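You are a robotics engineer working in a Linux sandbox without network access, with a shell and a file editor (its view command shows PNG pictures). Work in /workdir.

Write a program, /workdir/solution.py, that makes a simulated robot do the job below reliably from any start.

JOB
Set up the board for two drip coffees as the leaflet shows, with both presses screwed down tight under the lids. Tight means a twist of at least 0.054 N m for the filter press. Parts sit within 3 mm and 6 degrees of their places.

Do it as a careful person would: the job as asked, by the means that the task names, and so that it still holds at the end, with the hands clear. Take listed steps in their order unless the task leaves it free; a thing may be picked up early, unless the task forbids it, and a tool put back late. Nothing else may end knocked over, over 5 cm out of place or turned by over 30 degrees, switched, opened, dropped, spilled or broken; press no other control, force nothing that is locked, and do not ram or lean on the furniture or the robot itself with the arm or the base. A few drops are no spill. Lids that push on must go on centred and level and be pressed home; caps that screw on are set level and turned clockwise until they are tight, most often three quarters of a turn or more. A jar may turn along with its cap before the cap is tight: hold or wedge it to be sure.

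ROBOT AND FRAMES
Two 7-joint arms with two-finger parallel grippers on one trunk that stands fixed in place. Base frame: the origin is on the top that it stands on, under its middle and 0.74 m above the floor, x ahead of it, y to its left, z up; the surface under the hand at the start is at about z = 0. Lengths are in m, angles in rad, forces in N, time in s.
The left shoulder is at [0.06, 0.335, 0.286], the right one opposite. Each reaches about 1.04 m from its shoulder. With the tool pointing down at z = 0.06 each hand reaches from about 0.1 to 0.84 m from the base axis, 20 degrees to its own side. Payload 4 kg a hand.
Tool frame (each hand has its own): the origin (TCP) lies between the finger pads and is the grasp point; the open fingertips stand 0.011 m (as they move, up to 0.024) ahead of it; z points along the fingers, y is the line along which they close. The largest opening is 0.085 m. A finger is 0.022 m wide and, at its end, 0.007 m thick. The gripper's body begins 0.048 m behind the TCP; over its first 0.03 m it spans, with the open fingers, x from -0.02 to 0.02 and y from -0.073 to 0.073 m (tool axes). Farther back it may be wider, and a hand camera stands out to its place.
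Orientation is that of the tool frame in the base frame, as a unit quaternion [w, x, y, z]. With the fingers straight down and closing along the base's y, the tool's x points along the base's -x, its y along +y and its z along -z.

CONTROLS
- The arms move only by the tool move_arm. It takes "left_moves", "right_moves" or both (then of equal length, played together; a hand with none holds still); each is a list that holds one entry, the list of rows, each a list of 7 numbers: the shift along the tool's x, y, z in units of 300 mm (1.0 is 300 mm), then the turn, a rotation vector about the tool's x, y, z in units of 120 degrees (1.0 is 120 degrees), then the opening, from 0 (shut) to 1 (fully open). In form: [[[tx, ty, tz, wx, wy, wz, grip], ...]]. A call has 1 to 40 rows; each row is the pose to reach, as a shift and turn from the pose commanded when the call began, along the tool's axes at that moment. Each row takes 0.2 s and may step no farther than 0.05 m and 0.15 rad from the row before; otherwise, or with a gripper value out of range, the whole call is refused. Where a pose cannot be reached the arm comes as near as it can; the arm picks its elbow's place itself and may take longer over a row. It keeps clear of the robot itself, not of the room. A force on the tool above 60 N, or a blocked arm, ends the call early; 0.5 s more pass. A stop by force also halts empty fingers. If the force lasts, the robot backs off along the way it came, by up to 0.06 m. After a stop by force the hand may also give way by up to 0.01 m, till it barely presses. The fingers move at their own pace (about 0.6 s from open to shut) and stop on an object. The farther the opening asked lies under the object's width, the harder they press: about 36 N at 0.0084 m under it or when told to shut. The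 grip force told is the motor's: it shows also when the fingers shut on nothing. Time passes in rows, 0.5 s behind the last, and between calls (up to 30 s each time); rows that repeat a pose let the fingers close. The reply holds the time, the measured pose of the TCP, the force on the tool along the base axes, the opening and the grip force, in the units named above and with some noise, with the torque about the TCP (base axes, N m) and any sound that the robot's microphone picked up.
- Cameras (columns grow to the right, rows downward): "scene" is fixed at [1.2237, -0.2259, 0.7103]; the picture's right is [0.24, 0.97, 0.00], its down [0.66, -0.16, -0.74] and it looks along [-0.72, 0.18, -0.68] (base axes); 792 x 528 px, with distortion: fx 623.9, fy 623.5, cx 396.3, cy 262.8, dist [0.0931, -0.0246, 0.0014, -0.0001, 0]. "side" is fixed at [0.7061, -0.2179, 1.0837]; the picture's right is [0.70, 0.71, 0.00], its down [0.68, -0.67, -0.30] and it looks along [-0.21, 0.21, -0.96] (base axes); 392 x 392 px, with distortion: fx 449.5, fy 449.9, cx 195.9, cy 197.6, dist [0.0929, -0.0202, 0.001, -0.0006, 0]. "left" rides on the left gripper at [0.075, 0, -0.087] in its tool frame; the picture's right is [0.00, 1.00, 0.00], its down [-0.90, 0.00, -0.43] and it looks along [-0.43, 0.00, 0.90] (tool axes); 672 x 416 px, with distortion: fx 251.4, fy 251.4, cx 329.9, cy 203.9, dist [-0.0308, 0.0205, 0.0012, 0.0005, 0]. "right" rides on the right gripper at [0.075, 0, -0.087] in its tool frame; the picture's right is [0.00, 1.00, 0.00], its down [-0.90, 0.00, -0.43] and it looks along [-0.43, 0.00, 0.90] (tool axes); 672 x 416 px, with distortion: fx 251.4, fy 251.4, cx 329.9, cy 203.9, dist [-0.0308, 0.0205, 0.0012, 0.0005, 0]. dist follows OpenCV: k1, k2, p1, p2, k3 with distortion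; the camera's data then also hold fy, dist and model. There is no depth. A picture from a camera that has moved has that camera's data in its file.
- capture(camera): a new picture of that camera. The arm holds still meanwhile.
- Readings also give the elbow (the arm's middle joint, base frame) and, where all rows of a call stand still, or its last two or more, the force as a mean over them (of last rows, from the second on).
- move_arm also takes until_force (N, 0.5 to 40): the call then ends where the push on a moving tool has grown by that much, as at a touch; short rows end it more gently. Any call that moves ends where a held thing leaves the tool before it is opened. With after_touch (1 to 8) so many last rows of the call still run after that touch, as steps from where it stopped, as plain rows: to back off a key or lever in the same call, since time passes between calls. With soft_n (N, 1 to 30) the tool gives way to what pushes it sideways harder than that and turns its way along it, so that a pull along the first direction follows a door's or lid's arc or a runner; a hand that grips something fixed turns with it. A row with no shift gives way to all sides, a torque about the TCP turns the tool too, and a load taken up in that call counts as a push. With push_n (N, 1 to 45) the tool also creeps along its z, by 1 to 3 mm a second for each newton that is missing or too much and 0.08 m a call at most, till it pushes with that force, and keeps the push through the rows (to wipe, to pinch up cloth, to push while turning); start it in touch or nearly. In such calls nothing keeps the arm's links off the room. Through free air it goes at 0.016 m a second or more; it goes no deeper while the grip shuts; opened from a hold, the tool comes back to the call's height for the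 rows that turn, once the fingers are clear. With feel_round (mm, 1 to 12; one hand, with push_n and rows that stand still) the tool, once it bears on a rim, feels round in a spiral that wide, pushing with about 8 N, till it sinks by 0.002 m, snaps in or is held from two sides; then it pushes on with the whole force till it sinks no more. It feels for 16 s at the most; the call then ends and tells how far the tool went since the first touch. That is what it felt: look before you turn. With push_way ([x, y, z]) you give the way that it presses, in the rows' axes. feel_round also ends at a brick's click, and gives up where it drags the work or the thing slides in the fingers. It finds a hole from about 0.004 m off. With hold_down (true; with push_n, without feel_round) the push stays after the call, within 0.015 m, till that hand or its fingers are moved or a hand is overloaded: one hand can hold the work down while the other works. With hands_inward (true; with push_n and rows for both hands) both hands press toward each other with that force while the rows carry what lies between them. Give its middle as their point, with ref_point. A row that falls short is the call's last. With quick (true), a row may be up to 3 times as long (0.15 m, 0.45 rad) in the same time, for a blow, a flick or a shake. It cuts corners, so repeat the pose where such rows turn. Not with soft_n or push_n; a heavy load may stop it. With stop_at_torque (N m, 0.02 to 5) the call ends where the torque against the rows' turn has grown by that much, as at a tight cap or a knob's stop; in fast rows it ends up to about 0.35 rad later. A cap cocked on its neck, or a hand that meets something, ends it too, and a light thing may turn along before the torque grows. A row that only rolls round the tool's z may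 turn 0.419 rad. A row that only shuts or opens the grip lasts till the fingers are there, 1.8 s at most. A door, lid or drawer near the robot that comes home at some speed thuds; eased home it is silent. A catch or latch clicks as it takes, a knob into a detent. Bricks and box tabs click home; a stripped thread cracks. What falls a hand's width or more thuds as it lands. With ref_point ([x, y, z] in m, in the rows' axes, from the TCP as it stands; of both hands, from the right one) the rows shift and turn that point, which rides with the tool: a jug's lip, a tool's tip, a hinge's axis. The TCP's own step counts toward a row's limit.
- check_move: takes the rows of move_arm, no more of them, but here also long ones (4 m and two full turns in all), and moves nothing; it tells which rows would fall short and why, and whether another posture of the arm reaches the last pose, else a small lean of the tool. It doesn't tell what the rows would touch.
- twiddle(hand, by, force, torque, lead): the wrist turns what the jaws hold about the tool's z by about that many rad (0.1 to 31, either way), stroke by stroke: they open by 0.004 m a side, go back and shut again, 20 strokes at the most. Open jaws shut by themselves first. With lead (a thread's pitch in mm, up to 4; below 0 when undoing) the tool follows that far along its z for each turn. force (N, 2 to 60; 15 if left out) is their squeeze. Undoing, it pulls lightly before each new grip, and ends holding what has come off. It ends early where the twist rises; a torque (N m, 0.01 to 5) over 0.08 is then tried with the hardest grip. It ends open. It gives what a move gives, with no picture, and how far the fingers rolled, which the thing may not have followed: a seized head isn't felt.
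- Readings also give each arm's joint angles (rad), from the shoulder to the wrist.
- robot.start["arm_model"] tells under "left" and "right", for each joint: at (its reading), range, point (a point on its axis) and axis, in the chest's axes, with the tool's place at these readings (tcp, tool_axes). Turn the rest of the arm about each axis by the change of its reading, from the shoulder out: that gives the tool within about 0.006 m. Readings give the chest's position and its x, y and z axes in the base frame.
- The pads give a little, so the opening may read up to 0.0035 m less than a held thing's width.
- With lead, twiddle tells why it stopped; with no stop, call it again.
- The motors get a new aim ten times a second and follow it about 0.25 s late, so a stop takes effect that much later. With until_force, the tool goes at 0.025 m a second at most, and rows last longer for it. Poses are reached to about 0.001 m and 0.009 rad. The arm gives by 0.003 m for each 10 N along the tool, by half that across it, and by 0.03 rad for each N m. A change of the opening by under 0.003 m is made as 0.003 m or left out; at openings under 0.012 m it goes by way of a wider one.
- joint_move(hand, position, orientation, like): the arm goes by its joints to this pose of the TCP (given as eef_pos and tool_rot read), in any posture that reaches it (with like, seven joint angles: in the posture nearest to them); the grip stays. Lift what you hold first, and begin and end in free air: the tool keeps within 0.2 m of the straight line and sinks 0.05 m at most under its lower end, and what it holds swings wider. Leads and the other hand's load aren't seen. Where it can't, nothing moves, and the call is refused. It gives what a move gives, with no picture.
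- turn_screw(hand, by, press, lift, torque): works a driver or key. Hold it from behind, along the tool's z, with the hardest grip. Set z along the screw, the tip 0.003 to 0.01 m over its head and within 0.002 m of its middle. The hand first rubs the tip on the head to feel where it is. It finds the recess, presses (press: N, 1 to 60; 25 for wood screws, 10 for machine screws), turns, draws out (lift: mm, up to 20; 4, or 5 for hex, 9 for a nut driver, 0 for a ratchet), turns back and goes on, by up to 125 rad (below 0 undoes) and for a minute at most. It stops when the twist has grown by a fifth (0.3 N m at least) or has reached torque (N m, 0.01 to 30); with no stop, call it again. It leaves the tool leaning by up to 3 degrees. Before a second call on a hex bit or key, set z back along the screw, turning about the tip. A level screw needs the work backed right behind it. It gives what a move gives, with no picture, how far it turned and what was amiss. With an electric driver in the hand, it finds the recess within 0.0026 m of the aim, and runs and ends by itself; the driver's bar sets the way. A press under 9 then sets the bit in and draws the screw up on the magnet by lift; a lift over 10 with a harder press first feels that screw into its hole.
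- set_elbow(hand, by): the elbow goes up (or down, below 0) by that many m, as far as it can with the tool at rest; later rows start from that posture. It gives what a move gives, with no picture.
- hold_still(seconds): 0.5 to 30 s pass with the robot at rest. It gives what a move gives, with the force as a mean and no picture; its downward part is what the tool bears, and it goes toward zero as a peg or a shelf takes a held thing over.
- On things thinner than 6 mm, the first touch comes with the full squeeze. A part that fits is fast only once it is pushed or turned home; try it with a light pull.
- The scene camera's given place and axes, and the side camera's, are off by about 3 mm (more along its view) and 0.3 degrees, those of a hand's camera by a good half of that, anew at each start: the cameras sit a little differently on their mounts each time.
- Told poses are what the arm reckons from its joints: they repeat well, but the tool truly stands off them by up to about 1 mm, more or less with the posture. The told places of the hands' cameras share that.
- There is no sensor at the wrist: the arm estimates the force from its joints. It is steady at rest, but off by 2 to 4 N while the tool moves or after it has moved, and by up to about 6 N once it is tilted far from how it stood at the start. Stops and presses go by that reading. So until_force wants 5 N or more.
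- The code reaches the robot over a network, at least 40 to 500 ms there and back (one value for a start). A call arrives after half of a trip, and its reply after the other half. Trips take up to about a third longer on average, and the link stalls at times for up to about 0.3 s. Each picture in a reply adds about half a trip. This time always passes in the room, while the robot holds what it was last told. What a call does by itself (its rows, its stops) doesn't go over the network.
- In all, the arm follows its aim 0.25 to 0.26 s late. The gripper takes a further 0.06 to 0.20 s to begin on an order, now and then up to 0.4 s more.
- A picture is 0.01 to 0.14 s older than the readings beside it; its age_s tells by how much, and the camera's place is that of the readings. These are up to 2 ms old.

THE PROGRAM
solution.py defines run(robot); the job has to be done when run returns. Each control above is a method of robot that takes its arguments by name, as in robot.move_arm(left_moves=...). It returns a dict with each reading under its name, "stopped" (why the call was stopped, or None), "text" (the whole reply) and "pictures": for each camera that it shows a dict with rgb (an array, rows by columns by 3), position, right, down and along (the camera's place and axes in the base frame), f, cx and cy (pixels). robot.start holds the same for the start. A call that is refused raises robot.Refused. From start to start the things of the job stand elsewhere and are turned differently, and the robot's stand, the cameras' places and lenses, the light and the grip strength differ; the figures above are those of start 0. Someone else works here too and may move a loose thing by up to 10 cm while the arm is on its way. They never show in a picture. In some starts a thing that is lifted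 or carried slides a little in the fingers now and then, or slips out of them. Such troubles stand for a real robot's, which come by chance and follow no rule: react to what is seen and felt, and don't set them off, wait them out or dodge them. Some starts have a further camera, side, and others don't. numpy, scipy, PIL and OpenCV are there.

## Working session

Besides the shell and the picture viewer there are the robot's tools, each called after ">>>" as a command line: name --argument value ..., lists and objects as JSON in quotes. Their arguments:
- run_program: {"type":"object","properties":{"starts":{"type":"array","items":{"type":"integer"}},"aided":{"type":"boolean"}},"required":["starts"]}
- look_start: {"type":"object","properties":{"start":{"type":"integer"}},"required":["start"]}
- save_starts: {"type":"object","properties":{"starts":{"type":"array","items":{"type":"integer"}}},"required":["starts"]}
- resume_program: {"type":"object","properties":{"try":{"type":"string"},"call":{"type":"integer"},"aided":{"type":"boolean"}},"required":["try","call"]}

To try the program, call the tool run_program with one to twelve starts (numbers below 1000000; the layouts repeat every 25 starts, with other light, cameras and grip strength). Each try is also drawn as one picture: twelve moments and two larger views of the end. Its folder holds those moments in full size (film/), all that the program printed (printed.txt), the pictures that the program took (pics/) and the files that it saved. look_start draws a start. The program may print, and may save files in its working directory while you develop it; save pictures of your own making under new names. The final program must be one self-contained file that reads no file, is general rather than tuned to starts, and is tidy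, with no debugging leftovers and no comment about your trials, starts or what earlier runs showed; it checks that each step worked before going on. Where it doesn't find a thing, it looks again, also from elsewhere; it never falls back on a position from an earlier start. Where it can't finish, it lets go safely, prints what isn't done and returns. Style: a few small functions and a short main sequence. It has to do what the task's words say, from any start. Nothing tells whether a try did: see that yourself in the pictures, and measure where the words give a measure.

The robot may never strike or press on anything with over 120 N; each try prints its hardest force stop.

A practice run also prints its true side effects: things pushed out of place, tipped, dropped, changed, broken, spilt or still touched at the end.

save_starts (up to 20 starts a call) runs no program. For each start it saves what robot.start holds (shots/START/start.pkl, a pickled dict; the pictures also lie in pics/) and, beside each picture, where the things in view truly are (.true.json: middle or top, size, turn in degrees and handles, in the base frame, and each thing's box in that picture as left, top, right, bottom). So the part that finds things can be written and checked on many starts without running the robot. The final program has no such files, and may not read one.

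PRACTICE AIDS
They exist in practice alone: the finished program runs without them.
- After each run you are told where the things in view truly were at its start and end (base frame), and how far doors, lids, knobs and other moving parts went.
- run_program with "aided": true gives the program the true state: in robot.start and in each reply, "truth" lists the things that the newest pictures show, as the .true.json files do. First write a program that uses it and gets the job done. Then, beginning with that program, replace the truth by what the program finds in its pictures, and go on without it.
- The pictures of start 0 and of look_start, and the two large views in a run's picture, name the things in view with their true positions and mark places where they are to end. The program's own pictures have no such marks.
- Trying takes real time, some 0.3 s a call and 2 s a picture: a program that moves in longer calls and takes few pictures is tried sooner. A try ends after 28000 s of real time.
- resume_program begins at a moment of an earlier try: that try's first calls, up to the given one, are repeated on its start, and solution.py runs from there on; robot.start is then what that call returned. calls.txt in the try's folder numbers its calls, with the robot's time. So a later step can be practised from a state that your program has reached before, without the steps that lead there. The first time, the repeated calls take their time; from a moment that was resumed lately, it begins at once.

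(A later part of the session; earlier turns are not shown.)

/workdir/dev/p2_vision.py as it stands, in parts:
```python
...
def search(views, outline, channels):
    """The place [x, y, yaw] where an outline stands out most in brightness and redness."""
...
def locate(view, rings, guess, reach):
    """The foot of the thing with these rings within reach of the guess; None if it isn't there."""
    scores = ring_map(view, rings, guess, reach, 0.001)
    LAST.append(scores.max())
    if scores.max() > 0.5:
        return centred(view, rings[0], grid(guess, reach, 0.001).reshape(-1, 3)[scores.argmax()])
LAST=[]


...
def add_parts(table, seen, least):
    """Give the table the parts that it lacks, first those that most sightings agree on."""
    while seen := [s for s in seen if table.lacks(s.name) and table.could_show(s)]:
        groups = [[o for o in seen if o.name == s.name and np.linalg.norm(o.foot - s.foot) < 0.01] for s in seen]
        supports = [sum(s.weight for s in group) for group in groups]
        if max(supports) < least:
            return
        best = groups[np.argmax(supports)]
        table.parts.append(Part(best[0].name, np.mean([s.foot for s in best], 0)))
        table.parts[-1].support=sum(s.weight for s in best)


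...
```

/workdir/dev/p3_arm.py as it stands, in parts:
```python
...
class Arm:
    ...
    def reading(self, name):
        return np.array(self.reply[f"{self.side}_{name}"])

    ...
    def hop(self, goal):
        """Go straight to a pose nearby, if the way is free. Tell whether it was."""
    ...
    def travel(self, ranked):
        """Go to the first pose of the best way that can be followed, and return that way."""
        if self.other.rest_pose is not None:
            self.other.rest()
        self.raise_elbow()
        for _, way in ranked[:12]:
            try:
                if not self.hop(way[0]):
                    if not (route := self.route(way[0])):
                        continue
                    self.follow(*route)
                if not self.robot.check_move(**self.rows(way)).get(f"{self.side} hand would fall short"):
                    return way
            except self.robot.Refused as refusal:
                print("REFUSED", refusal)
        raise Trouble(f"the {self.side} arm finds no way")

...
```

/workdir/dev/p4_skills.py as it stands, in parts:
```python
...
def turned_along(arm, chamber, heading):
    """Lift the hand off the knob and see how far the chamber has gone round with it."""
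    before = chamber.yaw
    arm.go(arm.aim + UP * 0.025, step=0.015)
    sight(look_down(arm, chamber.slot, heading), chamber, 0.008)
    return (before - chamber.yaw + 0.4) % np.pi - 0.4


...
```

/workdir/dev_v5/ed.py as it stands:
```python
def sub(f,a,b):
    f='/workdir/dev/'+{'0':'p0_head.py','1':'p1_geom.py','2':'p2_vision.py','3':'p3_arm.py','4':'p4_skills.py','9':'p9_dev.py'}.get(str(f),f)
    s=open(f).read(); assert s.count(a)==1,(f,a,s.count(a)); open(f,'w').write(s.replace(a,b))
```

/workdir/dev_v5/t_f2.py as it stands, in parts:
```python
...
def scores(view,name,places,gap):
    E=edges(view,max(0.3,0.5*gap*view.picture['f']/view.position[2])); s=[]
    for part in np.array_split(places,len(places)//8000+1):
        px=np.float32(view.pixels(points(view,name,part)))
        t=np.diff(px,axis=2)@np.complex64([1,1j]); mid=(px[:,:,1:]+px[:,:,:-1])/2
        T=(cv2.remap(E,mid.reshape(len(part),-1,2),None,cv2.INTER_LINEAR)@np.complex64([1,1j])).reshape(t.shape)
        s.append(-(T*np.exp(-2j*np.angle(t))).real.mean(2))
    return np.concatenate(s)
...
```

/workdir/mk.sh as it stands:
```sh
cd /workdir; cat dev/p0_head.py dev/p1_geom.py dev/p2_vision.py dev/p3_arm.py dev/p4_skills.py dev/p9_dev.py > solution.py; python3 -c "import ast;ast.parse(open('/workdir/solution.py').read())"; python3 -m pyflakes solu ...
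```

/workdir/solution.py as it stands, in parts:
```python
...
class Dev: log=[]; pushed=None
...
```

```bash
cd /workdir; cat dev/p4_skills.py | head -300
```

```text
# ---------------------------------------------------------------- looking around

def look(arm):
    return View(arm.robot.capture(camera=arm.side)["pictures"][arm.side], arm.mount)


def fixed_views(robot):
    names = [name for name in robot.start["pictures"] if name not in SHOULDERS]
    return [View(robot.capture(camera=name)["pictures"][name]) for name in names]


def overlook(arm, point, turn=0.0, distance=0.44):
    """A view from above with the point in its middle."""
    turns, tilts = np.mgrid[-0.9:0.91:0.3, 0:1.1:0.15].reshape(2, -1)
    poses = np.stack(np.broadcast_arrays(*point, arm.azimuth(point) + turns, tilts), -1)
    poses[:, :3] -= tool_axes(poses) @ (LENS + distance * SIGHT)
    arm.travel(arm.rank(poses[:, None], abs(tilts - 0.4) + 0.3 * abs(turns - turn), hand_balls(FULL_OPENING)))
    if arm.opening < FULL_OPENING:
        arm.grip(FULL_OPENING)
    return look(arm)


def overlooks(arm, aims, distance):
    """Views of those points, each given with a turn, that the arm can get to."""
    views = []
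    for point, turn in aims:
        with suppress(Trouble):
            views.append(overlook(arm, point, turn, distance))
    return views


def look_down(arm, slot, heading=None):
    """A close view from straight above a slot of the board, at about the given heading."""
    point = arm.table.recess(slot) + [0, 0, arm.table.top(slot) + (0.135 if arm.load else 0.08)]
    headings = arm.azimuth(point) + np.linspace(-1.9, 1.9, 39)
    poses = np.c_[point - ASIDE * direction(headings), headings, 0 * headings]
    costs = abs(wrap(headings - (arm.aim[3] if heading is None else heading)))
    arm.travel(arm.rank(poses[:, None], costs, arm.balls()))
    return look(arm)


def calibrate(arm):
    """Find the board, and how the hand camera sits from its recesses seen from several sides."""
    table, pictures = arm.table, []
    views = [overlook(arm, table.recess(0))] + fixed_views(arm.robot)
    table.leaflet, table.board = find_leaflet(views), find_board(views)
    for slot, height, turn in [(0, .2, 1.4), (-1, .11, 1.4), (1, .11, 0), (-1, .2, 0), (1, .2, -1.4), (0, .11, -1.4)]:
        turns = np.linspace(-1.5, 1.5, 16)
        point = table.recess(slot) + [0, 0, height]
        poses = np.stack(np.broadcast_arrays(*point, arm.azimuth(point) + turns, 0), -1)
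        arm.travel(arm.rank(poses[:, None], abs(turns - turn), arm.balls()))
        pictures.append(look(arm).picture)
    arm.mount, table.board = fit_mount(pictures, table.board)


def follow_board(arm):
    """Find the board again, and measure its place by what shows in its outer slots."""
    table = arm.table
    table.move_board(find_board([look(arm)] + fixed_views(arm.robot)))
    first, last = (sight_seat(look_down(arm, slot), table, slot) for slot in (-1, 1))
    table.move_board(np.r_[(first + last)[:2] / 2, np.arctan2(*(last - first)[1::-1])])


def examine(main, spot):
    """Look at a spot from close by for a part that the table lacks, standing or fallen over."""
    table = main.table
    arm = min(main, main.other, key=lambda arm: abs(np.linalg.norm(spot - SHOULDERS[arm.side]) - 0.6))
    views = overlooks(arm, [(spot, turn) for turn in (-0.8, 0, 0.8)], 0.26)
    add_parts(table, [s for view in views for s in sightings(view, spot[2])], 0.25)
    fits = [find_fallen(views, name, spot) for name in FALLS if views and table.lacks(name)]
    margin, part = max(fits, key=lambda fit: fit[0], default=(0, None))
    if margin > 0 and table.could_bear(part.foot, 0.005):
        table.parts.append(part)


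def find_again(main, part):
    """Look for a part that may have moved a little."""
    main.table.parts.remove(part)
    examine(main, part.foot)
    if main.table.lacks(part.name):
        raise Trouble(f"a {part.name} is not where it was")


def survey(main):
    """Look the table over from both hands; while parts lack, from other places and from close by."""
    table, views, seen = main.table, [], []
    for shift, turn, least in ((0, 0, 0.18), (0.13, 0.6, 0.3), (-0.13, -0.6, 0.42)):
        along = np.linspace(-0.45, 0.45, 4) + shift + CHANCE.uniform(-0.02, 0.02)
        aims = [(point, turn) for point in table.spots(np.array([along, np.full(4, -0.3)]))]
        new = overlooks(main, aims, 0.44) + overlooks(main.other, aims, 0.44)
        views += new
        seen += [sighting for view in new for sighting in sightings(view)]
        table.leaflet = find_leaflet(new + fixed_views(main.robot))
        table.parts = [p for p in table.parts if p.slot is not None]
        add_parts(table, seen, least)
        table.free_points += [p.foot for p in table.parts]
        print("survey", len(views), " ".join(f"{p.name[:2]}{p.support:.1f}" for p in table.loose()))
        if not any(map(table.lacks, KINDS)):
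            return
    for spot in [*odd_spots(views, table), *on_table(table.board, MARGINS)]:
        if any(map(table.lacks, KINDS)):
            examine(main, spot)
    table.free_points += [p.foot for p in table.parts]


# ---------------------------------------------------------------- picking and placing

def open_for(part):
    return min(part.kind.width + 0.022, 0.08)


def ways_in(goals):
    """For each goal: poses on the ways to it, along the tool and from above, and the goal."""
    return np.stack([backed_off(goals, HOVER), goals + UP * HOVER, goals + UP * HOVER / 2,
                     backed_off(goals, HOVER / 2), goals], 1)


def standing_grasps(arm, part, tilts):
    """Poses that hold a standing part, and their costs."""
    turn, tilt = (a.ravel() for a in np.meshgrid(np.arange(-1.8, 1.81, 0.12), tilts))
    headings = arm.azimuth(part.foot) + turn
    tips = tip_height(part, headings)
    costs = 3 * abs(tilt) + (0.2 + abs(tilt)) * abs(turn) + 40 * (tips - part.kind.tips)
    return grasp_poses(part, part.foot, headings, tilt, tips), costs


def righting_tilt(fall, turn, tilt):
    """The tilt at which a fallen part will stand, and whether the tool can take it.

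    The part is held at tilt, with its foot along the heading (turn 0) or against it (turn pi).
    """
    tilt = tilt - fall.turn * np.sign(np.cos(turn))
    return tilt, (TILT_LIMITS[0] < tilt) & (tilt < TILT_LIMITS[1]) & (abs(np.sin(turn)) < 0.2)


def fallen_grasps(part):
    """Poses that hold a fallen part across its waist, and their costs."""
    fall = part.kind
    turns = np.add.outer([0, np.pi], np.linspace(-0.3, 0.3, 5))
    turn, tilt = (a.ravel() for a in np.meshgrid(turns, np.linspace(*TILT_LIMITS, 18)))
    waists = np.broadcast_arrays(*part.foot + [0, 0, fall.width / 2 * np.sin(fall.lean)], part.yaw + turn, tilt)
    end, able = righting_tilt(fall, turn, tilt)
    costs = np.where(able, 2 + abs(tilt + end - 0.2), 6 + abs(tilt)) + 4 * abs(np.sin(turn))
    return backed_off(np.stack(waists, -1), finger_lead(fall.width) - PAST_WAIST), costs


def grasps(arm, part, tilts=(0.0,)):
    """The ways in which the arm can pick the part up, the best first."""
    goals, costs = fallen_grasps(part) if part.fallen else standing_grasps(arm, part, tilts)
    return arm.rank(ways_in(goals), costs, hand_balls(open_for(part)), part.foot)


def approach(arm, part, tilts):
    """Look at the part from close by. Return the pose in which to grip it; None if it is gone."""
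    arm.opening = open_for(part)
    for _ in range(3):
        *_, heading, tilt = goal = arm.travel(grasps(arm, part, tilts))[-1]
        arm.grip(open_for(part))
        if part.fallen:
            return goal
        foot, tips = part.foot, tip_height(part, heading)
        try:
            sight(look(arm), part, 0.015)
        except Trouble:
            break
        if np.linalg.norm(part.foot - foot) < 0.008 and tip_height(part, heading) == tips:
            return grasp_poses(part, part.foot, heading, tilt, tips)
    return None


def pick(arm, part, tilts=(0.0,)):
    """Grip the part, if it is still there once the fingers are around it. Tell whether it is lifted."""
    if (goal := approach(arm, part, tilts)) is None:
        return False
    arm.go(backed_off(goal, HOVER - 0.015))
    if arm.move(goal, step=0.006, until_force=10) and (
            part.fallen or locate(look(arm), part.kind.rings, part.foot, 0.004) is not None):
        arm.grip(0)
    if not arm.holds(part):
        arm.grip(open_for(part))
        arm.go(backed_off(goal, HOVER))
        return False
    arm.load, arm.load_tilt = part, goal[4]
    arm.load_offset = (part.foot - goal[:3]) @ tool_axes(goal) * [1, 0, 1]
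    arm.table.parts.remove(part)
    part.yaw -= goal[3]
    arm.go(goal + UP * HOVER, step=0.02)
    return True


def carrying_poses(arm, foot, headings):
    """Poses in which the held part stands upright at foot."""
    poses = np.stack(np.broadcast_arrays(*np.moveaxis(foot, -1, 0), headings, arm.load_tilt), -1)
    poses[..., :3] -= tool_axes(poses) @ arm.load_offset
    return poses


def carried_foot(arm, pose):
    return pose[:3] + tool_axes(pose) @ arm.load_offset


def put_down(arm, foot, heading, slot=None):
    """Lower the held part till it bears. If that is where it should, centre it and let go.

    A part that slips out on the way down is taken to lie below, till a look tells otherwise.
    """
    part, goal = arm.load, carrying_poses(arm, foot, heading)
    entry, centre = (0.012, foot) if slot is None else (arm.table.top(slot) - foot[2], arm.table.recess(slot))
    if (arm.move([goal + UP * HOVER, goal + UP * (entry + 0.03)], step=0.03)
            and arm.move(goal + UP * (entry + 0.009), step=0.01)):
        arm.move(goal - UP * 0.012, step=0.0015, until_force=6)
    miss = arm.pose() - goal
    print("lowered", part.name, slot, (miss[:3] * 1000).round(1), arm.holds(part))
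    if arm.holds(part):
        if not -0.0105 < miss[2] < np.clip(entry - 0.0025, 0.007, 0.012):
            arm.go(goal + UP * HOVER, step=0.02)
            raise Trouble(f"a {part.name} did not go into its place")
        arm.move(arm.aim + np.r_[(centre - foot - miss[:3])[:2], 0, 0, 0], step=0.001)
        arm.grip(open_for(part))
    part.foot, part.slot, part.yaw = foot, slot, part.yaw + heading
    arm.table.parts.append(part)
    arm.load = None
    arm.go(goal + UP * HOVER, step=0.02)


def free_spots(arm, main):
    """Ways to set the held part down in the open, the best where the main arm can pick it up."""
    table, part = arm.table, arm.load
    spots = table.spots(np.mgrid[-0.45:0.46:0.03, -0.5:-0.15:0.03])
    gap = table.gap(spots + [0, 0, 0.01], part.kind.radius)
    reach = np.hypot(*(spots - SHOULDERS[main.side])[:, :2].T)
    costs = 3 * abs(reach - 0.45) + 30 * np.maximum(0.08 - gap, 0) + 5 * (abs(reach - 0.48) > 0.18)
    costs += 0.4 * CHANCE.random(len(costs))
    spots, costs = spots[gap > 0.025], costs[gap > 0.025]
    turns = np.linspace(-1.5, 1.5, 7)
    goals = carrying_poses(arm, spots[:, None], arm.azimuth(spots)[:, None] + turns).reshape(-1, 5)
    costs = (costs[:, None] + 0.3 * abs(turns)).ravel()
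    return arm.rank(ways_in(goals)[:, 1:], costs, hand_balls(open_for(part)))


def set_aside(arm, ranked):
    """Set the held part down on the table by the best of these ways."""
    goal = arm.travel(ranked)[-1]
    put_down(arm, carried_foot(arm, goal), goal[3])


def lay_down(arm, main):
    """Lay the fallen part in the hand down where it is easiest to stand up, and look at it."""
    def cost(way):
        goal = way[1][-1]
        laid = replace(part, foot=carried_foot(arm, goal), yaw=part.yaw + goal[3])
        return 0.1 * way[0] + min([9] + [c for either in (arm, arm.other) for c, _ in grasps(either, laid)])

    part, ways = arm.load, free_spots(arm, main)
    set_aside(arm, sorted((ways[i] for i in CHANCE.permutation(len(ways))[:60]), key=cost))
    find_again(main, part)


def stand_up(arm, main):
    """Set the fallen part in the hand on its foot, or else lay it down where that can be done."""
    part, fall, lying = arm.load, arm.load.kind, (arm.load_tilt, arm.load_offset)
    tilt, able = righting_tilt(fall, part.yaw, arm.load_tilt)
    lean = fall.lean - fall.turn
    height = fall.waist * np.cos(lean) + fall.rings[0][0] * np.sin(lean)
    waist = UP[:3] * (finger_lead(fall.width) - PAST_WAIST)
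    arm.load_tilt, arm.load_offset = tilt, waist - height * tool_axes(np.r_[0, 0, 0, 0, tilt])[2]
    if able and (ways := free_spots(arm, main)):
        set_aside(arm, ways)
        part.fallen = False
    else:
        arm.load_tilt, arm.load_offset = lying
        lay_down(arm, main)
    print("stood", part.name, not part.fallen, arm.side, arm.aim.round(2))


def sweeps(arm, part):
    """Ways to push a hemmed-in part towards the open with shut fingertips, the best first."""
    table = arm.table
    angle, turn, tilt = CHANCE.uniform((0, -1.8, -0.5), (2 * np.pi, 1.8, 0.9), (1500, 3)).T[..., None]
    tips = part.foot + direction(angle) * np.linspace(-0.06, 0.06, 5)[:, None] + [0, 0, 0.012]
    poses = np.stack(np.broadcast_arrays(*np.moveaxis(tips, -1, 0), arm.azimuth(part.foot) + turn, tilt), -1)
    poses = backed_off(np.hstack([poses[:, :1] + UP * HOVER, poses]), finger_lead(0))
    ahead = part.foot + direction(angle) * [[0.05], [0.1], [0.15]]
    gaps = np.minimum(table.gap(ahead, 0, skip=part.foot), 0.06).mean(1)
    astray = np.linalg.norm(ahead[:, -1] - table.spots(np.array([0, -0.3])), axis=1)
    return arm.rank(poses, 5 * astray - 60 * gaps + 0.5 * abs(tilt[:, 0]), hand_balls(0), part.foot)


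def sweep(main, part):
    """Push a part that no hand can get around away from what hems it in, and look at it."""
    choices = [(ranked, arm) for arm in (main, main.other) if (ranked := sweeps(arm, part))]
    if not choices:
        raise Trouble(f"a {part.name} is out of reach")
    ranked, arm = min(choices, key=lambda choice: choice[0][0][0])
    way = arm.travel(ranked)
    arm.grip(0)
    arm.move(way[1:], step=0.006, until_force=10)
    print("swept", part.name, arm.side, way[[1, -1]].round(3), arm.aim.round(3))
    part.foot = part.foot + 0.75 * (arm.aim - way[1])[:3] * [1, 1, 0]
    arm.go(arm.aim + UP * HOVER, step=0.02)
```

```bash
cd /workdir; cat dev/p4_skills.py | tail -n +301; cat dev/p9_dev.py
```

```text
    find_again(main, part)


def pickups(main, parts):
    """Which arm can pick up which of these parts at which tilts, each choice with its cost."""
    return [(ranked[0][0] + 0.3 * (arm is not main) + 3 * (tilts is TILTS), arm, part, tilts)
            for part in parts for arm, tilts in ((main, (0.0,)), (main, TILTS), (main.other, TILTS))
            if (tilts is TILTS or not part.fallen) and (ranked := grasps(arm, part, tilts))]


def fetch(main, name):
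    """Take a loose part upright into the main hand.

    One that is far off is first brought nearer, a fallen one stood up, a hemmed-in one freed.
    """
    table = main.table
    for _ in range(8):
        wanted = table.loose(name)
        near = [p for p in table.loose() if any(np.linalg.norm(p.foot - w.foot) < 0.11 for w in wanted)]
        if not wanted:
            break
        if not (choices := pickups(main, wanted) or pickups(main, near)):
            sweep(main, wanted[0])
            continue
        _, arm, part, tilts = min(choices, key=lambda choice: choice[0])
        if not pick(arm, part, tilts):
            print("missed", part.name, part.foot.round(3), part.fallen)
            find_again(main, part)
        elif part.fallen:
            stand_up(arm, main)
        elif tilts is TILTS or part not in wanted:
            set_aside(arm, free_spots(arm, main))
        else:
            return
    raise Trouble(f"there is no {name} within reach")


def seatings(arm, foot):
    """Ways to bring the held part to foot; a chamber with its handles along the board."""
    turns = np.arange(-1.9, 1.91, 0.1)
    headings, costs = arm.azimuth(foot) + turns, 0.3 * abs(turns)
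    if arm.load.name == "chamber":
        miss = wrap(headings + arm.load.yaw - arm.table.board[2], np.pi)
        headings, costs = headings - miss * (abs(miss) < 0.1), costs + 20 * abs(miss) * (abs(miss) >= 0.1)
    return arm.rank(ways_in(carrying_poses(arm, foot, headings)), costs, hand_balls(open_for(arm.load)), foot)


def seat(arm, slot):
    """Look at what is to take the held part in a slot, and set the part on it."""
    table, height = arm.table, [0, 0, arm.load.kind.seat]
    for _ in range(3):
        ranked, offset = seatings(arm, table.recess(slot) + height), np.inf
        view = look_down(arm, slot, ranked[0][1][0, 3] if ranked else None)
        with suppress(Trouble):
            offset = sight_seat(view, table, slot) - table.recess(slot)
        print("seat", np.round(offset * 1000, 1))
        if np.linalg.norm(offset) < 0.0045:
            return put_down(arm, table.recess(slot) + offset + height, arm.travel(ranked)[0, 3], slot)
        follow_board(arm)
    raise Trouble("the board does not stay put")


def askew(table, chamber):
    """The turn that would bring a chamber's handles in line with the board."""
    return wrap(table.board[2] - chamber.yaw, np.pi)


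def sits_well(arm, part):
    """Look whether an assembled part is centred in its slot, and a chamber in line."""
    view = look_down(arm, part.slot)
    if locate(view, part.kind.rings, part.foot, 0.012) is None:
        arm.table.parts.remove(part)
    sight(view, part, 0.012)
    offset = np.linalg.norm((part.foot - arm.table.recess(part.slot))[:2])
    print("sits", part.name, part.slot, ((part.foot - arm.table.recess(part.slot))[:2] * 1000).round(1), round(np.degrees(askew(arm.table, part)), 1) if part.name == "chamber" else "", round(LAST[-1], 2))
    return offset < 0.0022 and (part.name != "chamber" or abs(askew(arm.table, part)) < 0.065)


# ---------------------------------------------------------------- screwing

def roll_range(arm, point):
    """Middle and width of the range of headings through which the hand can roll on a knob."""
    headings = arm.azimuth(point) + np.linspace(-1.9, 1.9, 39)
    joints = posture(arm.side, np.stack(np.broadcast_arrays(*point[:2], RIM_GRIP, headings, 0), -1))
    blocked = np.flatnonzero(np.r_[True, arm.room(joints, hand_balls(0.03), point) < 0.012, True])
    widest = np.diff(blocked).argmax()
    if blocked[widest + 1] - blocked[widest] < 9:
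        raise Trouble("there is no room to turn a press")
    low, high = headings[blocked[widest]], headings[blocked[widest + 1] - 2]
    return (low + high) / 2, high - low


def reach_knob(arm, pose, opening):
    """Bring the fingers down to a press's knob."""
    if arm.opening != opening:
        arm.grip(opening)
    arm.travel([(0, np.array([pose + UP * 0.025, pose]))])
    arm.go(pose, step=0.006, until_force=10)


def twist(arm, angle, force):
    """Turn clockwise while pushing down. The push bends the arm outwards, which is made up for."""
    spot, idle = arm.aim, arm.reading("force")[2]
    for _ in range(9):
        lacking = force + idle - arm.reading("force")[2]
        if lacking < 1.5:
            break
        depth = min(lacking / STIFFNESS, 0.004)
        shift = 0.3 * depth * direction(arm.azimuth(spot)) + 0.7 * (arm.pose() - spot)[:3]
        arm.go(arm.aim - [*shift[:2], depth, 0, 0], step=0.002)
    arm.go(arm.aim - angle * (TURN + UP * LEAD / (2 * np.pi)))
    pushed = arm.reading("force")
    arm.go(np.r_[spot[:2], arm.pose()[2] + 0.0005, arm.aim[3:]], step=0.003)
    Dev.pushed = pushed, idle


def turned_along(arm, chamber, heading):
    """Lift the hand off the knob and see how far the chamber has gone round with it."""
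    before = chamber.yaw
    arm.go(arm.aim + UP * 0.025, step=0.015)
    sight(look_down(arm, chamber.slot, heading), chamber, 0.008)
    return (before - chamber.yaw + 0.4) % np.pi - 0.4


def turn_knob(arm, slot, angle, lean):
    """Grip the knob, set the chamber straight by it (but for lean), and screw the press in.

    Return the turn that was made and how much of it the chamber went along with.
    """
    table = arm.table
    chamber, press = table.stack(slot)[-2:]
    middle, width = roll_range(arm, chamber.foot)
    angle = min(angle, width - 0.2, 2.4)
    start = middle + angle / 2
    heading = np.clip(start - askew(table, chamber) - lean, middle - width / 2, middle + width / 2)
    reach_knob(arm, np.r_[chamber.foot[:2], RIM_GRIP, heading, 0], 0.03)
    arm.grip(0)
    if not arm.holds(press):
        if not press.turned:
            table.parts.remove(press)
        raise Trouble("the grip missed a press")
    arm.go(np.r_[table.recess(slot)[:2], RIM_GRIP, start, 0], step=0.002)
    chamber.yaw += start - heading
    if angle:
        twist(arm, angle, 6)
    arm.grip(0.03)
    followed = turned_along(arm, chamber, start)
    press.turned += angle - followed
    if press.turned > 23 or followed > 0.1: print("knob", *np.degrees([angle, followed, press.turned, -askew(table, chamber)]).round(1), ((chamber.foot - table.recess(slot))[:2] * 1000).round(1), round(LAST[-1], 2))
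    return angle, followed


def tighten(arm, chamber):
    """Twist the knob with shut fingertips pressed hard on its top.

    Under that push the chamber only turns along at well over the twist that counts as tight.
    Return how far it did.
    """
    middle, _ = roll_range(arm, chamber.foot)
    reach_knob(arm, np.r_[chamber.foot[:2], KNOB_TOP + finger_lead(0) + 0.0015, middle + 0.5, 0], 0)
    twist(arm, 1.0, 23)
    followed = turned_along(arm, chamber, middle)
    print("tighten", round(np.degrees(followed), 1), Dev.pushed, ((chamber.foot - arm.table.recess(chamber.slot))[:2] * 1000).round(1))
    return followed


def screw_down(arm, slot):
    """Screw the press in till it takes the chamber along, tighten it, and set both straight."""
    chamber, press = arm.table.stack(slot)[-2:]
    sight(look_down(arm, slot), chamber, 0.008)
    for _ in range(50):
        if press.strained > 0.05:
            turn_knob(arm, slot, 0, 0)
            if sits_well(arm, chamber):
                return
            continue
        angle = max(THREAD - 0.4 - press.turned, 0.16, press.turned - THREAD - 0.5)
        angle, followed = turn_knob(arm, slot, angle, 0.07)
        if followed > 0.07 + 0.03 * angle:
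            turn_knob(arm, slot, 0, 0.07)
            press.strained += tighten(arm, chamber)
    raise Trouble("a press does not come tight")


# ---------------------------------------------------------------- the job

def install(main, name, slot):
    """Put a part of this name in its slot, and again if it does not sit well."""
    for _ in range(4):
        part = next((p for p in main.table.stack(slot) if p.name == name), None)
        if part is None:
            fetch(main, name)
        elif name == "press":
            return screw_down(main, slot)
        elif sits_well(main, part):
            return
        elif not pick(main, part):
            continue
        seat(main, slot)
    raise Trouble(f"a {name} does not sit well")


def free_hands(main):
    """Stand down whatever is still held, and draw the fingers clear of everything."""
    for arm in (main, main.other):
        if arm.load and arm.holds(arm.load):
            set_aside(arm, free_spots(arm, main))
        elif not arm.resting:
            arm.load = None
            arm.grip(min(arm.reading("gripper_width") + 0.015, FULL_OPENING))
            arm.move(arm.aim + UP * np.clip(0.21 - arm.aim[2], 0, 0.05))


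def persist(task, main, *details):
    """Do a task. After trouble, free the hands, look around anew and begin it again."""
    for attempt in range(8):
        try:
            if attempt:
                free_hands(main)
                survey(main)
            return task(main, *details)
        except (Trouble, main.robot.Refused) as trouble:
            print("Trouble:", trouble)
    raise Trouble("there was too much trouble")


def set_up(robot):
    """Both arms and a first idea of the table. Return the arm that suits the board best."""
    views = [View(picture) for picture in robot.start["pictures"].values()]
    free_points = [np.zeros(3), *SHOULDERS.values()] + [np.array(robot.start[f"{s}_eef_pos"]) for s in SHOULDERS]
    table = Table(find_leaflet(views), find_board(views), free_points)
    left, right = Arm(robot, "left", table), Arm(robot, "right", table)
    left.other, right.other = right, left
    return min(left, right, key=lambda arm: max(abs(np.hypot(*(table.recess(slot) - SHOULDERS[arm.side])[:2]) - 0.47)
                                                for slot in (-1, 1)))


def run(robot):
    main, steps = set_up(robot), list(STEPS)
    try:
        main.other.unfold()
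        main.unfold()
        persist(calibrate, main)
        persist(survey, main)
        while steps:
            persist(install, main, *steps[0])
            steps.pop(0)
    except (Trouble, robot.Refused) as trouble:
        print(f"Stopped, as {trouble}. Not done:", ", ".join(name for name, _ in steps))
        with suppress(Trouble, robot.Refused):
            free_hands(main)
    with suppress(Trouble, robot.Refused):
        main.rest()


# ---- development logging
import sys as _sys, pickle as _pk, time as _time
class Dev: log=[]; pushed=None
class Proxy:
    def __init__(s,r): s._r=r; s.start=r.start; s.Refused=r.Refused; s.n=0; s.t={}; s.last=r.start
    def __getattr__(s,name):
        f=getattr(s._r,name)
        def call(**kw):
            t=_time.time(); out=f(**kw); s.n+=1; a=s.t.setdefault(name,[0,0]); a[0]+=1; a[1]+=_time.time()-t
            fr=_sys._getframe(1); tags=[]
            while fr and len(tags)<6: tags.append(f'{fr.f_code.co_name}:{fr.f_lineno}'); fr=fr.f_back
            if name=='check_move':
                if any('fall short' in k and v for k,v in out.items()): print(s.n,'CHECK',out['text'][:300].replace('\n',' | '))
                return out
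            s.last={**s.last,**out}
            Dev.log.append(dict(n=s.n,name=name,tags=tags,kw={k:v for k,v in kw.items() if 'moves' not in k},side=[k[:-6] for k in kw if 'moves' in k],reply={k:v for k,v in out.items() if k!='pictures'}))
            extra=[l for l in out['text'].split('\n') if not any(k in l for k in ('_eef_pos','_tool_rot','_force:','_ft_torque','_gripper_','joint angles','_elbow','chest','time_s','joints allow','mean force','changed by as much as was asked','truth','picture','so far')) and name!='set_elbow']
            if any(extra) and name!='capture': print(s.n,s.last['time_s'],tags[1:4],extra)
            return out
        return call
_run=run
def run(robot):
    p=Proxy(robot); Dev.robot=p; t=_time.time()
    import contextlib,builtins
    F=open('full.txt','w'); P=builtins.print
    def pr(*a):
        P(*a,file=F,flush=True)
        if a[0] in ('Trouble:','sim','stood') or not isinstance(a[0],str) or a[0].startswith('Stop'): P(str(' '.join(map(str,a)))[:230].replace('; the commanded pose is now the measured one',''))
    globals()['print']=pr
    try: _run(p)
    finally:
        print('sim',p.last['time_s'],'real',round(_time.time()-t),'cpu',round(_time.process_time()),p.n)
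        _pk.dump(Dev.log,open('log.pkl','wb'))
```

```bash
cd /workdir; rm -rf dev_v6; mkdir dev_v6; cp dev/p*.py dev/mock.py dev/ed.py dev_v6/; cat dev/mock.py; cat dev/ed.py; ls; cat dev/pf.py | head -20
```

```text
import sys,pickle,numpy as np,importlib.util,time
sys.path.insert(0,'/workdir')
from lay import truth
from scipy.spatial.transform import Rotation as Rot
def load(path=__import__('os').environ.get('SOL','/workdir/solution.py')):
    sp=importlib.util.spec_from_file_location('sol',path); m=importlib.util.module_from_spec(sp); sp.loader.exec_module(m); return m
class Mock:
    class Refused(Exception): pass
    def __init__(s,i,S,slip=0,seed=0):
        s.S=S; s.st=pickle.load(open(f'/workdir/shots/{i}/start.pkl','rb')); T=truth(i); s.rng=np.random.default_rng(seed); s.slip=slip
        s.fix={t['name'].split()[-1]:np.array([*t['centre'][:2],np.radians(t['yaw'])]) for t in T if t['name'].split()[-1] in('board','leaflet')}
        s.T=[dict(name=t['name'].split()[-1],foot=np.array([*t['centre'][:2],0.]),yaw=np.radians(t['yaw']),turn=0) for t in T if t['name'].split()[-1] in S.KINDS]
        s.p={h:np.array(s.st[h+'_eef_pos']) for h in('left','right')}
        s.R={h:Rot.from_quat(np.roll(s.st[h+'_tool_rot'],-1)) for h in s.p}; s.w={h:0.085 for h in s.p}; s.held={h:None for h in s.p}; s.t=0; s.F={h:0 for h in s.p}; s.depth={h:0 for h in s.p}; s.calls=0
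        s.start={**s.st,**s.reply()}; s.start['pictures']=s.st['pictures']
        class View:
            def __init__(v,p,m=None): v.picture=p
        S.View=View; S.find_leaflet=lambda v:s.fix['leaflet'].copy(); S.find_board=lambda v:s.fix['board'].copy(); S.fit_mount=lambda p,b:(np.zeros(6),s.fix['board'].copy())
        S.sightings=lambda v,level=0:[S.Sighting(t['name'],t['foot'].copy(),1,t['foot']+[0,0,1]) for t in s.T if t['foot'][2]<0.005 and not t.get('fallen')]
        def locate(v,rings,guess,reach):
            S.LAST.append(1)
            if rings is S.RECESS: c=list(S.on_table(s.fix['board'],[(k*0.085,0,0.02) for k in(-1,0,1)]))
            else: c=[t['foot'] for t in s.T if S.KINDS[t['name']].rings is rings]
            f=min(c,key=lambda f:np.linalg.norm(f-guess))
            return np.r_[f[:2],guess[2]] if np.linalg.norm((f-guess)[:2])<reach else None
        S.locate=locate
        S.handle_yaw=lambda v,foot:min((t for t in s.T if t['name']=='chamber'),key=lambda t:np.linalg.norm(t['foot']-foot))['yaw']%np.pi
    def reply(s,stopped=None,text=''):
        s.calls+=1
        r={'stopped':stopped,'text':text,'time_s':round(s.t,1),'pictures':{k:{} for k in('left','right','scene','side')}}
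        for h in s.p: r.update({h+'_eef_pos':(s.p[h]+[0,0,s.depth[h]]).tolist(),h+'_tool_rot':np.roll(s.R[h].as_quat(),1).tolist(),h+'_gripper_width':s.w[h],h+'_gripper_force':36,h+'_force':[0,0,s.depth[h]*2000]})
        for h in s.p:
            a=s.R[h].as_matrix(); hd=np.arctan2(a[0,1],-a[1,1]); pose=np.r_[s.p[h],hd,np.arctan2(a[:,2]@s.S.direction(hd),-a[2,2])]
            r[h+'_joint angles']=np.insert(s.S.posture(h,pose[None])[0]*s.S.JOINT_SENSES[h],2,0).tolist(); r[h+'_elbow']=s.S.limbs(h,s.S.posture(h,pose[None]))[0][0].tolist()
        return r
    def topple(s,names):
        S=s.S
        for n in names:
            t=[u for u in s.T if u['name']==n][s.rng.integers(2)]
            tb=S.Table(s.fix['leaflet'],s.fix['board'],[],[S.Part(u['name'],u['foot'],fallen=u.get('fallen',False)) for u in s.T if u is not t])
            c=t['foot']+np.c_[s.rng.normal(size=(300,2))*np.linspace(0.05,0.15,300)[:,None],np.zeros(300)]
            rel=(c-s.fix['leaflet']*[1,1,0])@S.direction(s.fix['leaflet'][2]+np.pi/2)
            t['foot']=c[np.argmax((tb.gap(c,S.FALLS[n].radius)>0.0)&(rel<-0.1)&(rel>-0.56))]; t['fallen']=True; t['yaw']=s.rng.uniform(-np.pi,np.pi)
        S.odd_spots=lambda v,tb:[u['foot'].copy() for u in s.T if u.get('fallen')]
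        def ff(v,name,spot):
            u=min(s.T,key=lambda u:np.linalg.norm(u['foot']-spot)); return (1 if u['name']==name else -1),S.Part(name,u['foot']*[1,1,0],u['yaw'],fallen=True)
        S.find_fallen=ff
    def set_elbow(s,hand,by): print('ELBOW'); return s.reply()
    def capture(s,camera): return s.reply()
    def check_move(s,**kw):
        assert len(list(kw.values())[0][0])<=40; s.calls+=1
        return {'text':''}
    def carry(s,h,p,R):
        p0,R0=s.p[h],s.R[h]; t=s.held[h]; M=R*R0.inv(); dy=M.as_rotvec()[2]; s.p[h],s.R[h]=p,R
        pr=[u for u in s.T if u['name']=='press' and u.get('in') and np.hypot(*(u['foot']-p)[:2])<0.012]
        top=0.173 if s.w[h]==0 and not t else s.S.RIM_GRIP-0.0005
        s.depth[h]=max(0,top-p[2]) if pr and (t is pr[0] or s.w[h]==0) else 0
        if pr and (t is pr[0] or s.depth[h]>0.005):
            u=pr[0]; free=min(-dy*0.99,8*np.pi-u['turn']) if s.depth[h]>0.001 else 0
            u['turn']+=free; u['in']['yaw']+=(dy+free)*(1 if t else 0.25)
        elif t:
            hd=lambda R:np.arctan2(R.as_matrix()[0,1],-R.as_matrix()[1,1])
            t['foot']=p+M.apply(t['foot']-p0); t['yaw']+=hd(R)-hd(R0) if t.get('fallen') else dy
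            if t.get('fallen'): t['axis']=M.apply(t['axis'])
            if t['foot'][2]>0.05 and not t.get('fallen') and s.rng.random()<s.slip:
                tb=s.S.Table(s.fix['leaflet'],s.fix['board'],[],[s.S.Part(u['name'],u['foot']) for u in s.T if u is not t])
                c=p*[1,1,0]+np.c_[s.rng.normal(size=(300,2))*np.linspace(0,0.15,300)[:,None],np.zeros(300)]
                t['foot']=c[np.argmax(tb.gap(c,s.S.KINDS[t['name']].radius)>0.01)]; s.held[h]=None; s.w[h]=0; print('SLIP',t['name'],t['foot'].round(2)); return True
    def joint_move(s,hand,position,orientation,like):
        s.t+=2
        if s.carry(hand,np.array(position),Rot.from_quat(np.roll(orientation,-1))): return s.reply('left','commanded pose is now the measured one')
        return s.reply()
    def move_arm(s,until_force=None,**kw):
        (k,(rows,)),=kw.items(); h=k[:-6]; rows=np.array(rows,float); assert len(rows)<=40
        z=np.vstack([np.zeros(7),rows]); d=np.diff(z,axis=0)
        assert np.linalg.norm(d[:,:3],axis=1).max()*0.3<=0.0501,('step',np.linalg.norm(d[:,:3],axis=1).max()*0.3)
        RR=Rot.from_rotvec(z[:,3:6]*np.radians(120)); assert (RR[:-1].inv()*RR[1:]).magnitude().max()<=0.15
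        assert 0<=rows[:,6].min() and rows[:,6].max()<=1
        s.t+=0.2*len(rows)+0.7
        p0,R0=s.p[h],s.R[h]; p=p0+R0.apply(rows[-1,:3]*0.3); R=R0*RR[-1]; stopped=None; t=s.held[h]
        if t and until_force: p=p+[0,0,0.012]; stopped='force'
        if s.carry(h,p,R): return s.reply('left','commanded pose is now the measured one')
        g=rows[-1,6]*0.085
        if g<0.001 and not t and s.w[h]>0:
            c=[u for u in s.T if np.hypot(*(u['foot']-p)[:2])<0.03 and p[2]<u['foot'][2]+s.S.KINDS[u['name']].height+0.018+0.01*u.get('fallen',0) and not (u.get('in') and p[2]>0.1705)]
            u=max(c,key=lambda u:u['foot'][2]+s.S.KINDS[u['name']].height+u.get('fallen',0)) if c else None
            s.held[h]=u; s.w[h]=s.S.KINDS[u['name']].width if u else 0
            if u and u.get('fallen'):
                f=s.S.FALLS[u['name']]; s.w[h]=f.width; u['foot']=u['foot']*[1,1,0]+[0,0,f.width/2*np.sin(f.lean)]; u['axis']=np.cos(f.lean)*np.r_[0,0,1]-np.sin(f.lean)*s.S.direction(u['yaw'])
        elif g>0.001:
            if t and t['name']=='press' and t['foot'][2]>0.09: t['in']=min((u for u in s.T if u['name']=='chamber'),key=lambda u:np.linalg.norm(u['foot']-t['foot']))
            if t and t.get('fallen'):
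                lean=np.degrees(np.arccos(t['axis'][2])); print('RELEASE',t['name'],round(lean),t['foot'].round(3)); t['fallen']=lean>50; t['foot']=t['foot']*[1,1,0]
            s.held[h]=None; s.w[h]=g; s.depth[h]=0
        return s.reply(stopped)
if __name__=='__main__':
    import io,contextlib,os
    os.chdir('/workdir'); slip=float(os.environ.get('SLIP',0))
    for i in map(int,sys.argv[1:]):
        S=load(); m=Mock(i,S,slip,int(os.environ.get('SEED',0))+i); ev=[]
        if os.environ.get('FALL'): m.topple(os.environ['FALL'].split())
        op=S.pick
        def pk(arm,part,tilts=(0.0,)):
            f=part.foot.copy()
            try: return op(arm,part,tilts)
            finally:
                q=arm.pose()
                if len(tilts)>1: ev.append(f'{part.name[:2]}:{arm.side[0]}{np.degrees(q[4]):.0f}')
        S.pick=pk
        orr=S.roll_range; seen=set()
        def rr(a,p): r=orr(a,p); seen.add(f'{a.side[0]}roll{r[1]:.1f}'); return r
        S.roll_range=rr
        buf=io.StringIO(); t=time.time()
        try:
            with contextlib.redirect_stdout(buf): S.run(m)
        except Exception as e:
            import traceback; traceback.print_exc()
        out=buf.getvalue()+open('full.txt').read()*(len(sys.argv)==2)
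        print(i,'sim',round(m.t),'calls',m.calls,f'{time.time()-t:.0f}s',' '.join(ev),seen,'slips',out.count('SLIP'),'done',sum(u['foot'][2]>0.005 for u in m.T),[round(np.degrees(u['turn'])) for u in m.T if u['name']=='press'],flush=True)
        for l in out.split('\n'):
            if ('Trouble' in l and not (slip and ('stopped on its way' in l or 'did not go' in l))) or 'Stopped' in l or 'RELEASE' in l or len(sys.argv)==2 or ('survey' in l and not slip): print('    ',l[:150])
def sub(f,a,b):
    f='/workdir/dev/'+{'0':'p0_head.py','1':'p1_geom.py','2':'p2_vision.py','3':'p3_arm.py','4':'p4_skills.py','9':'p9_dev.py'}.get(str(f),f)
    s=open(f).read(); assert s.count(a)==1,(f,a,s.count(a)); open(f,'w').write(s.replace(a,b))
dev
dev_v1
dev_v2
dev_v3
dev_v4
dev_v5
dev_v6
full.txt
lay.py
log.pkl
mk.sh
mk_truth.sh
pics
runs
shots
solution.py
start0
v
# lean: of its axis from upright; waist: height and width of the circle by which it is gripped;
# match: least score; rings and sides: its edges, by radius and height.
Fall = namedtuple("Fall", "lean waist width match rings sides")
FALLS = {
    "glass": Fall(1.5, 0.04, 0.054, 0.2, [(0.0225, 0), (0.022, 0.007), (0.028, 0.0725)], [(0.0232, 0.004, 0.0282, 0.066)]),
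    "press": Fall(1.885, 0.001, 0.0444, 0.3, [(0.0215, 0.001), (0.005, 0.046)],
                  [(0.0045, 0.012, 0.0045, 0.029), (0.0073, 0.036, 0.0073, 0.043)]),
    "lid": Fall(2.25, 0.007, 0.0564, 0.4, [(0.0286, 0.007), (0.02, 0)], []),
}


def greyness(views, spots):
    """How much less green than its surroundings each spot looks in many of the views."""
    circle = direction(np.linspace(0, 2 * np.pi, 12, endpoint=False))
    inner, outer = (np.array([view.plan(spots[:, None] + radius * circle + [0, 0, 0.02])[..., 1] for view in views])
                    for radius in (0.008, 0.055))
    return np.ma.median(np.ma.masked_invalid(inner.mean(-1) - np.median(outer, -1)), 0).filled(0)


def fallen_edges(fall, places, eye):
```

```bash
cd /workdir/dev; cat > /tmp/tidy.py <<'EOF'
import re,sys
sys.path.insert(0,'/workdir/dev')
from ed import sub
sub(2,"    LAST.append(scores.max())\n","")
sub(2,"[scores.argmax()])\nLAST=[]\n","[scores.argmax()])\n    return None\n")
sub(2,"        table.parts[-1].support=sum(s.weight for s in best)\n","")
sub(3,'''            try:
                if not self.hop(way[0]):''','''            with suppress(self.robot.Refused):
                if not self.hop(way[0]):''')
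sub(3,'''            except self.robot.Refused as refusal:
                print("REFUSED", refusal)
''','')
sub(4,'''    pushed = arm.reading("force")\n''','')
sub(4,'''    Dev.pushed = pushed, idle\n''','')
for f in ('p2_vision.py','p4_skills.py'):
    L=open(f).read().split('\n')
    keep=[l for l in L if not re.search(r'print\("(marks|survey|fallen|stood|swept|missed|lowered|seat|sits|knob|tighten)"',l)]
    print(f,len(L)-len(keep)); open(f,'w').write('\n'.join(keep))
sub(4,'''    followed = turned_along(arm, chamber, middle)
    return followed
''','''    return turned_along(arm, chamber, middle)
''')
EOF
python3 /tmp/tidy.py; cd ..; cat > mkf.sh <<'EOF'
cd /workdir; cat dev/p0_head.py dev/p1_geom.py dev/p2_vision.py dev/p3_arm.py dev/p4_skills.py | python3 -c "
import sys,re; s=sys.stdin.read().rstrip()+'\n'; s=re.sub(r'\n{4,}','\n\n\n',s); open('solution.py','w').write(s)"; python3 -c "import ast;ast.parse(open('/workdir/solution.py').read())"; python3 -m pyflakes solution.py 2>/dev/null | head
EOF
sh mkf.sh; grep -n "print" solution.py; wc -l solution.py; awk 'length>115{print FILENAME": "FNR": "length}' solution.py
python3 - <<'EOF'
import ast,re,collections
s=open('/workdir/solution.py').read(); t=ast.parse(s)
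names=set()
for n in ast.walk(t):
    if isinstance(n,(ast.FunctionDef,ast.ClassDef)): names.add(n.name)
for n in t.body:
    if isinstance(n,ast.Assign):
        for x in ast.walk(n.targets[0]):
            if isinstance(x,ast.Name): names.add(x.id)
    if isinstance(n,(ast.Import,ast.ImportFrom)):
        for a in n.names: names.add(a.asname or a.name)
for k in sorted(names):
    c=len(re.findall(r'\b'+k+r'\b',s))
    if c<2: print('unused',k)
for f in ast.walk(t):
    if isinstance(f,ast.FunctionDef):
        st=collections.Counter(); ld=set()
        for n in ast.walk(f):
            if isinstance(n,ast.Name):
                if isinstance(n.ctx,ast.Store): st[n.id]+=1
                else: ld.add(n.id)
        for k in list(st)+[a.arg for a in f.args.args]:
            if k not in ld and k!='_' and k!='self': print('local unused',f.name,k)
EOF
```

```text
p2_vision.py 2
p4_skills.py 9
290:    """The pale sheet against the room, and against the dark plan view printed on it."""
1269:            print("Trouble:", trouble)
1295:        print(f"Stopped, as {trouble}. Not done:", ", ".join(name for name, _ in steps))
1299 solution.py
solution.py: 428: 116
solution.py: 805: 118
solution.py: 1280: 117
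```

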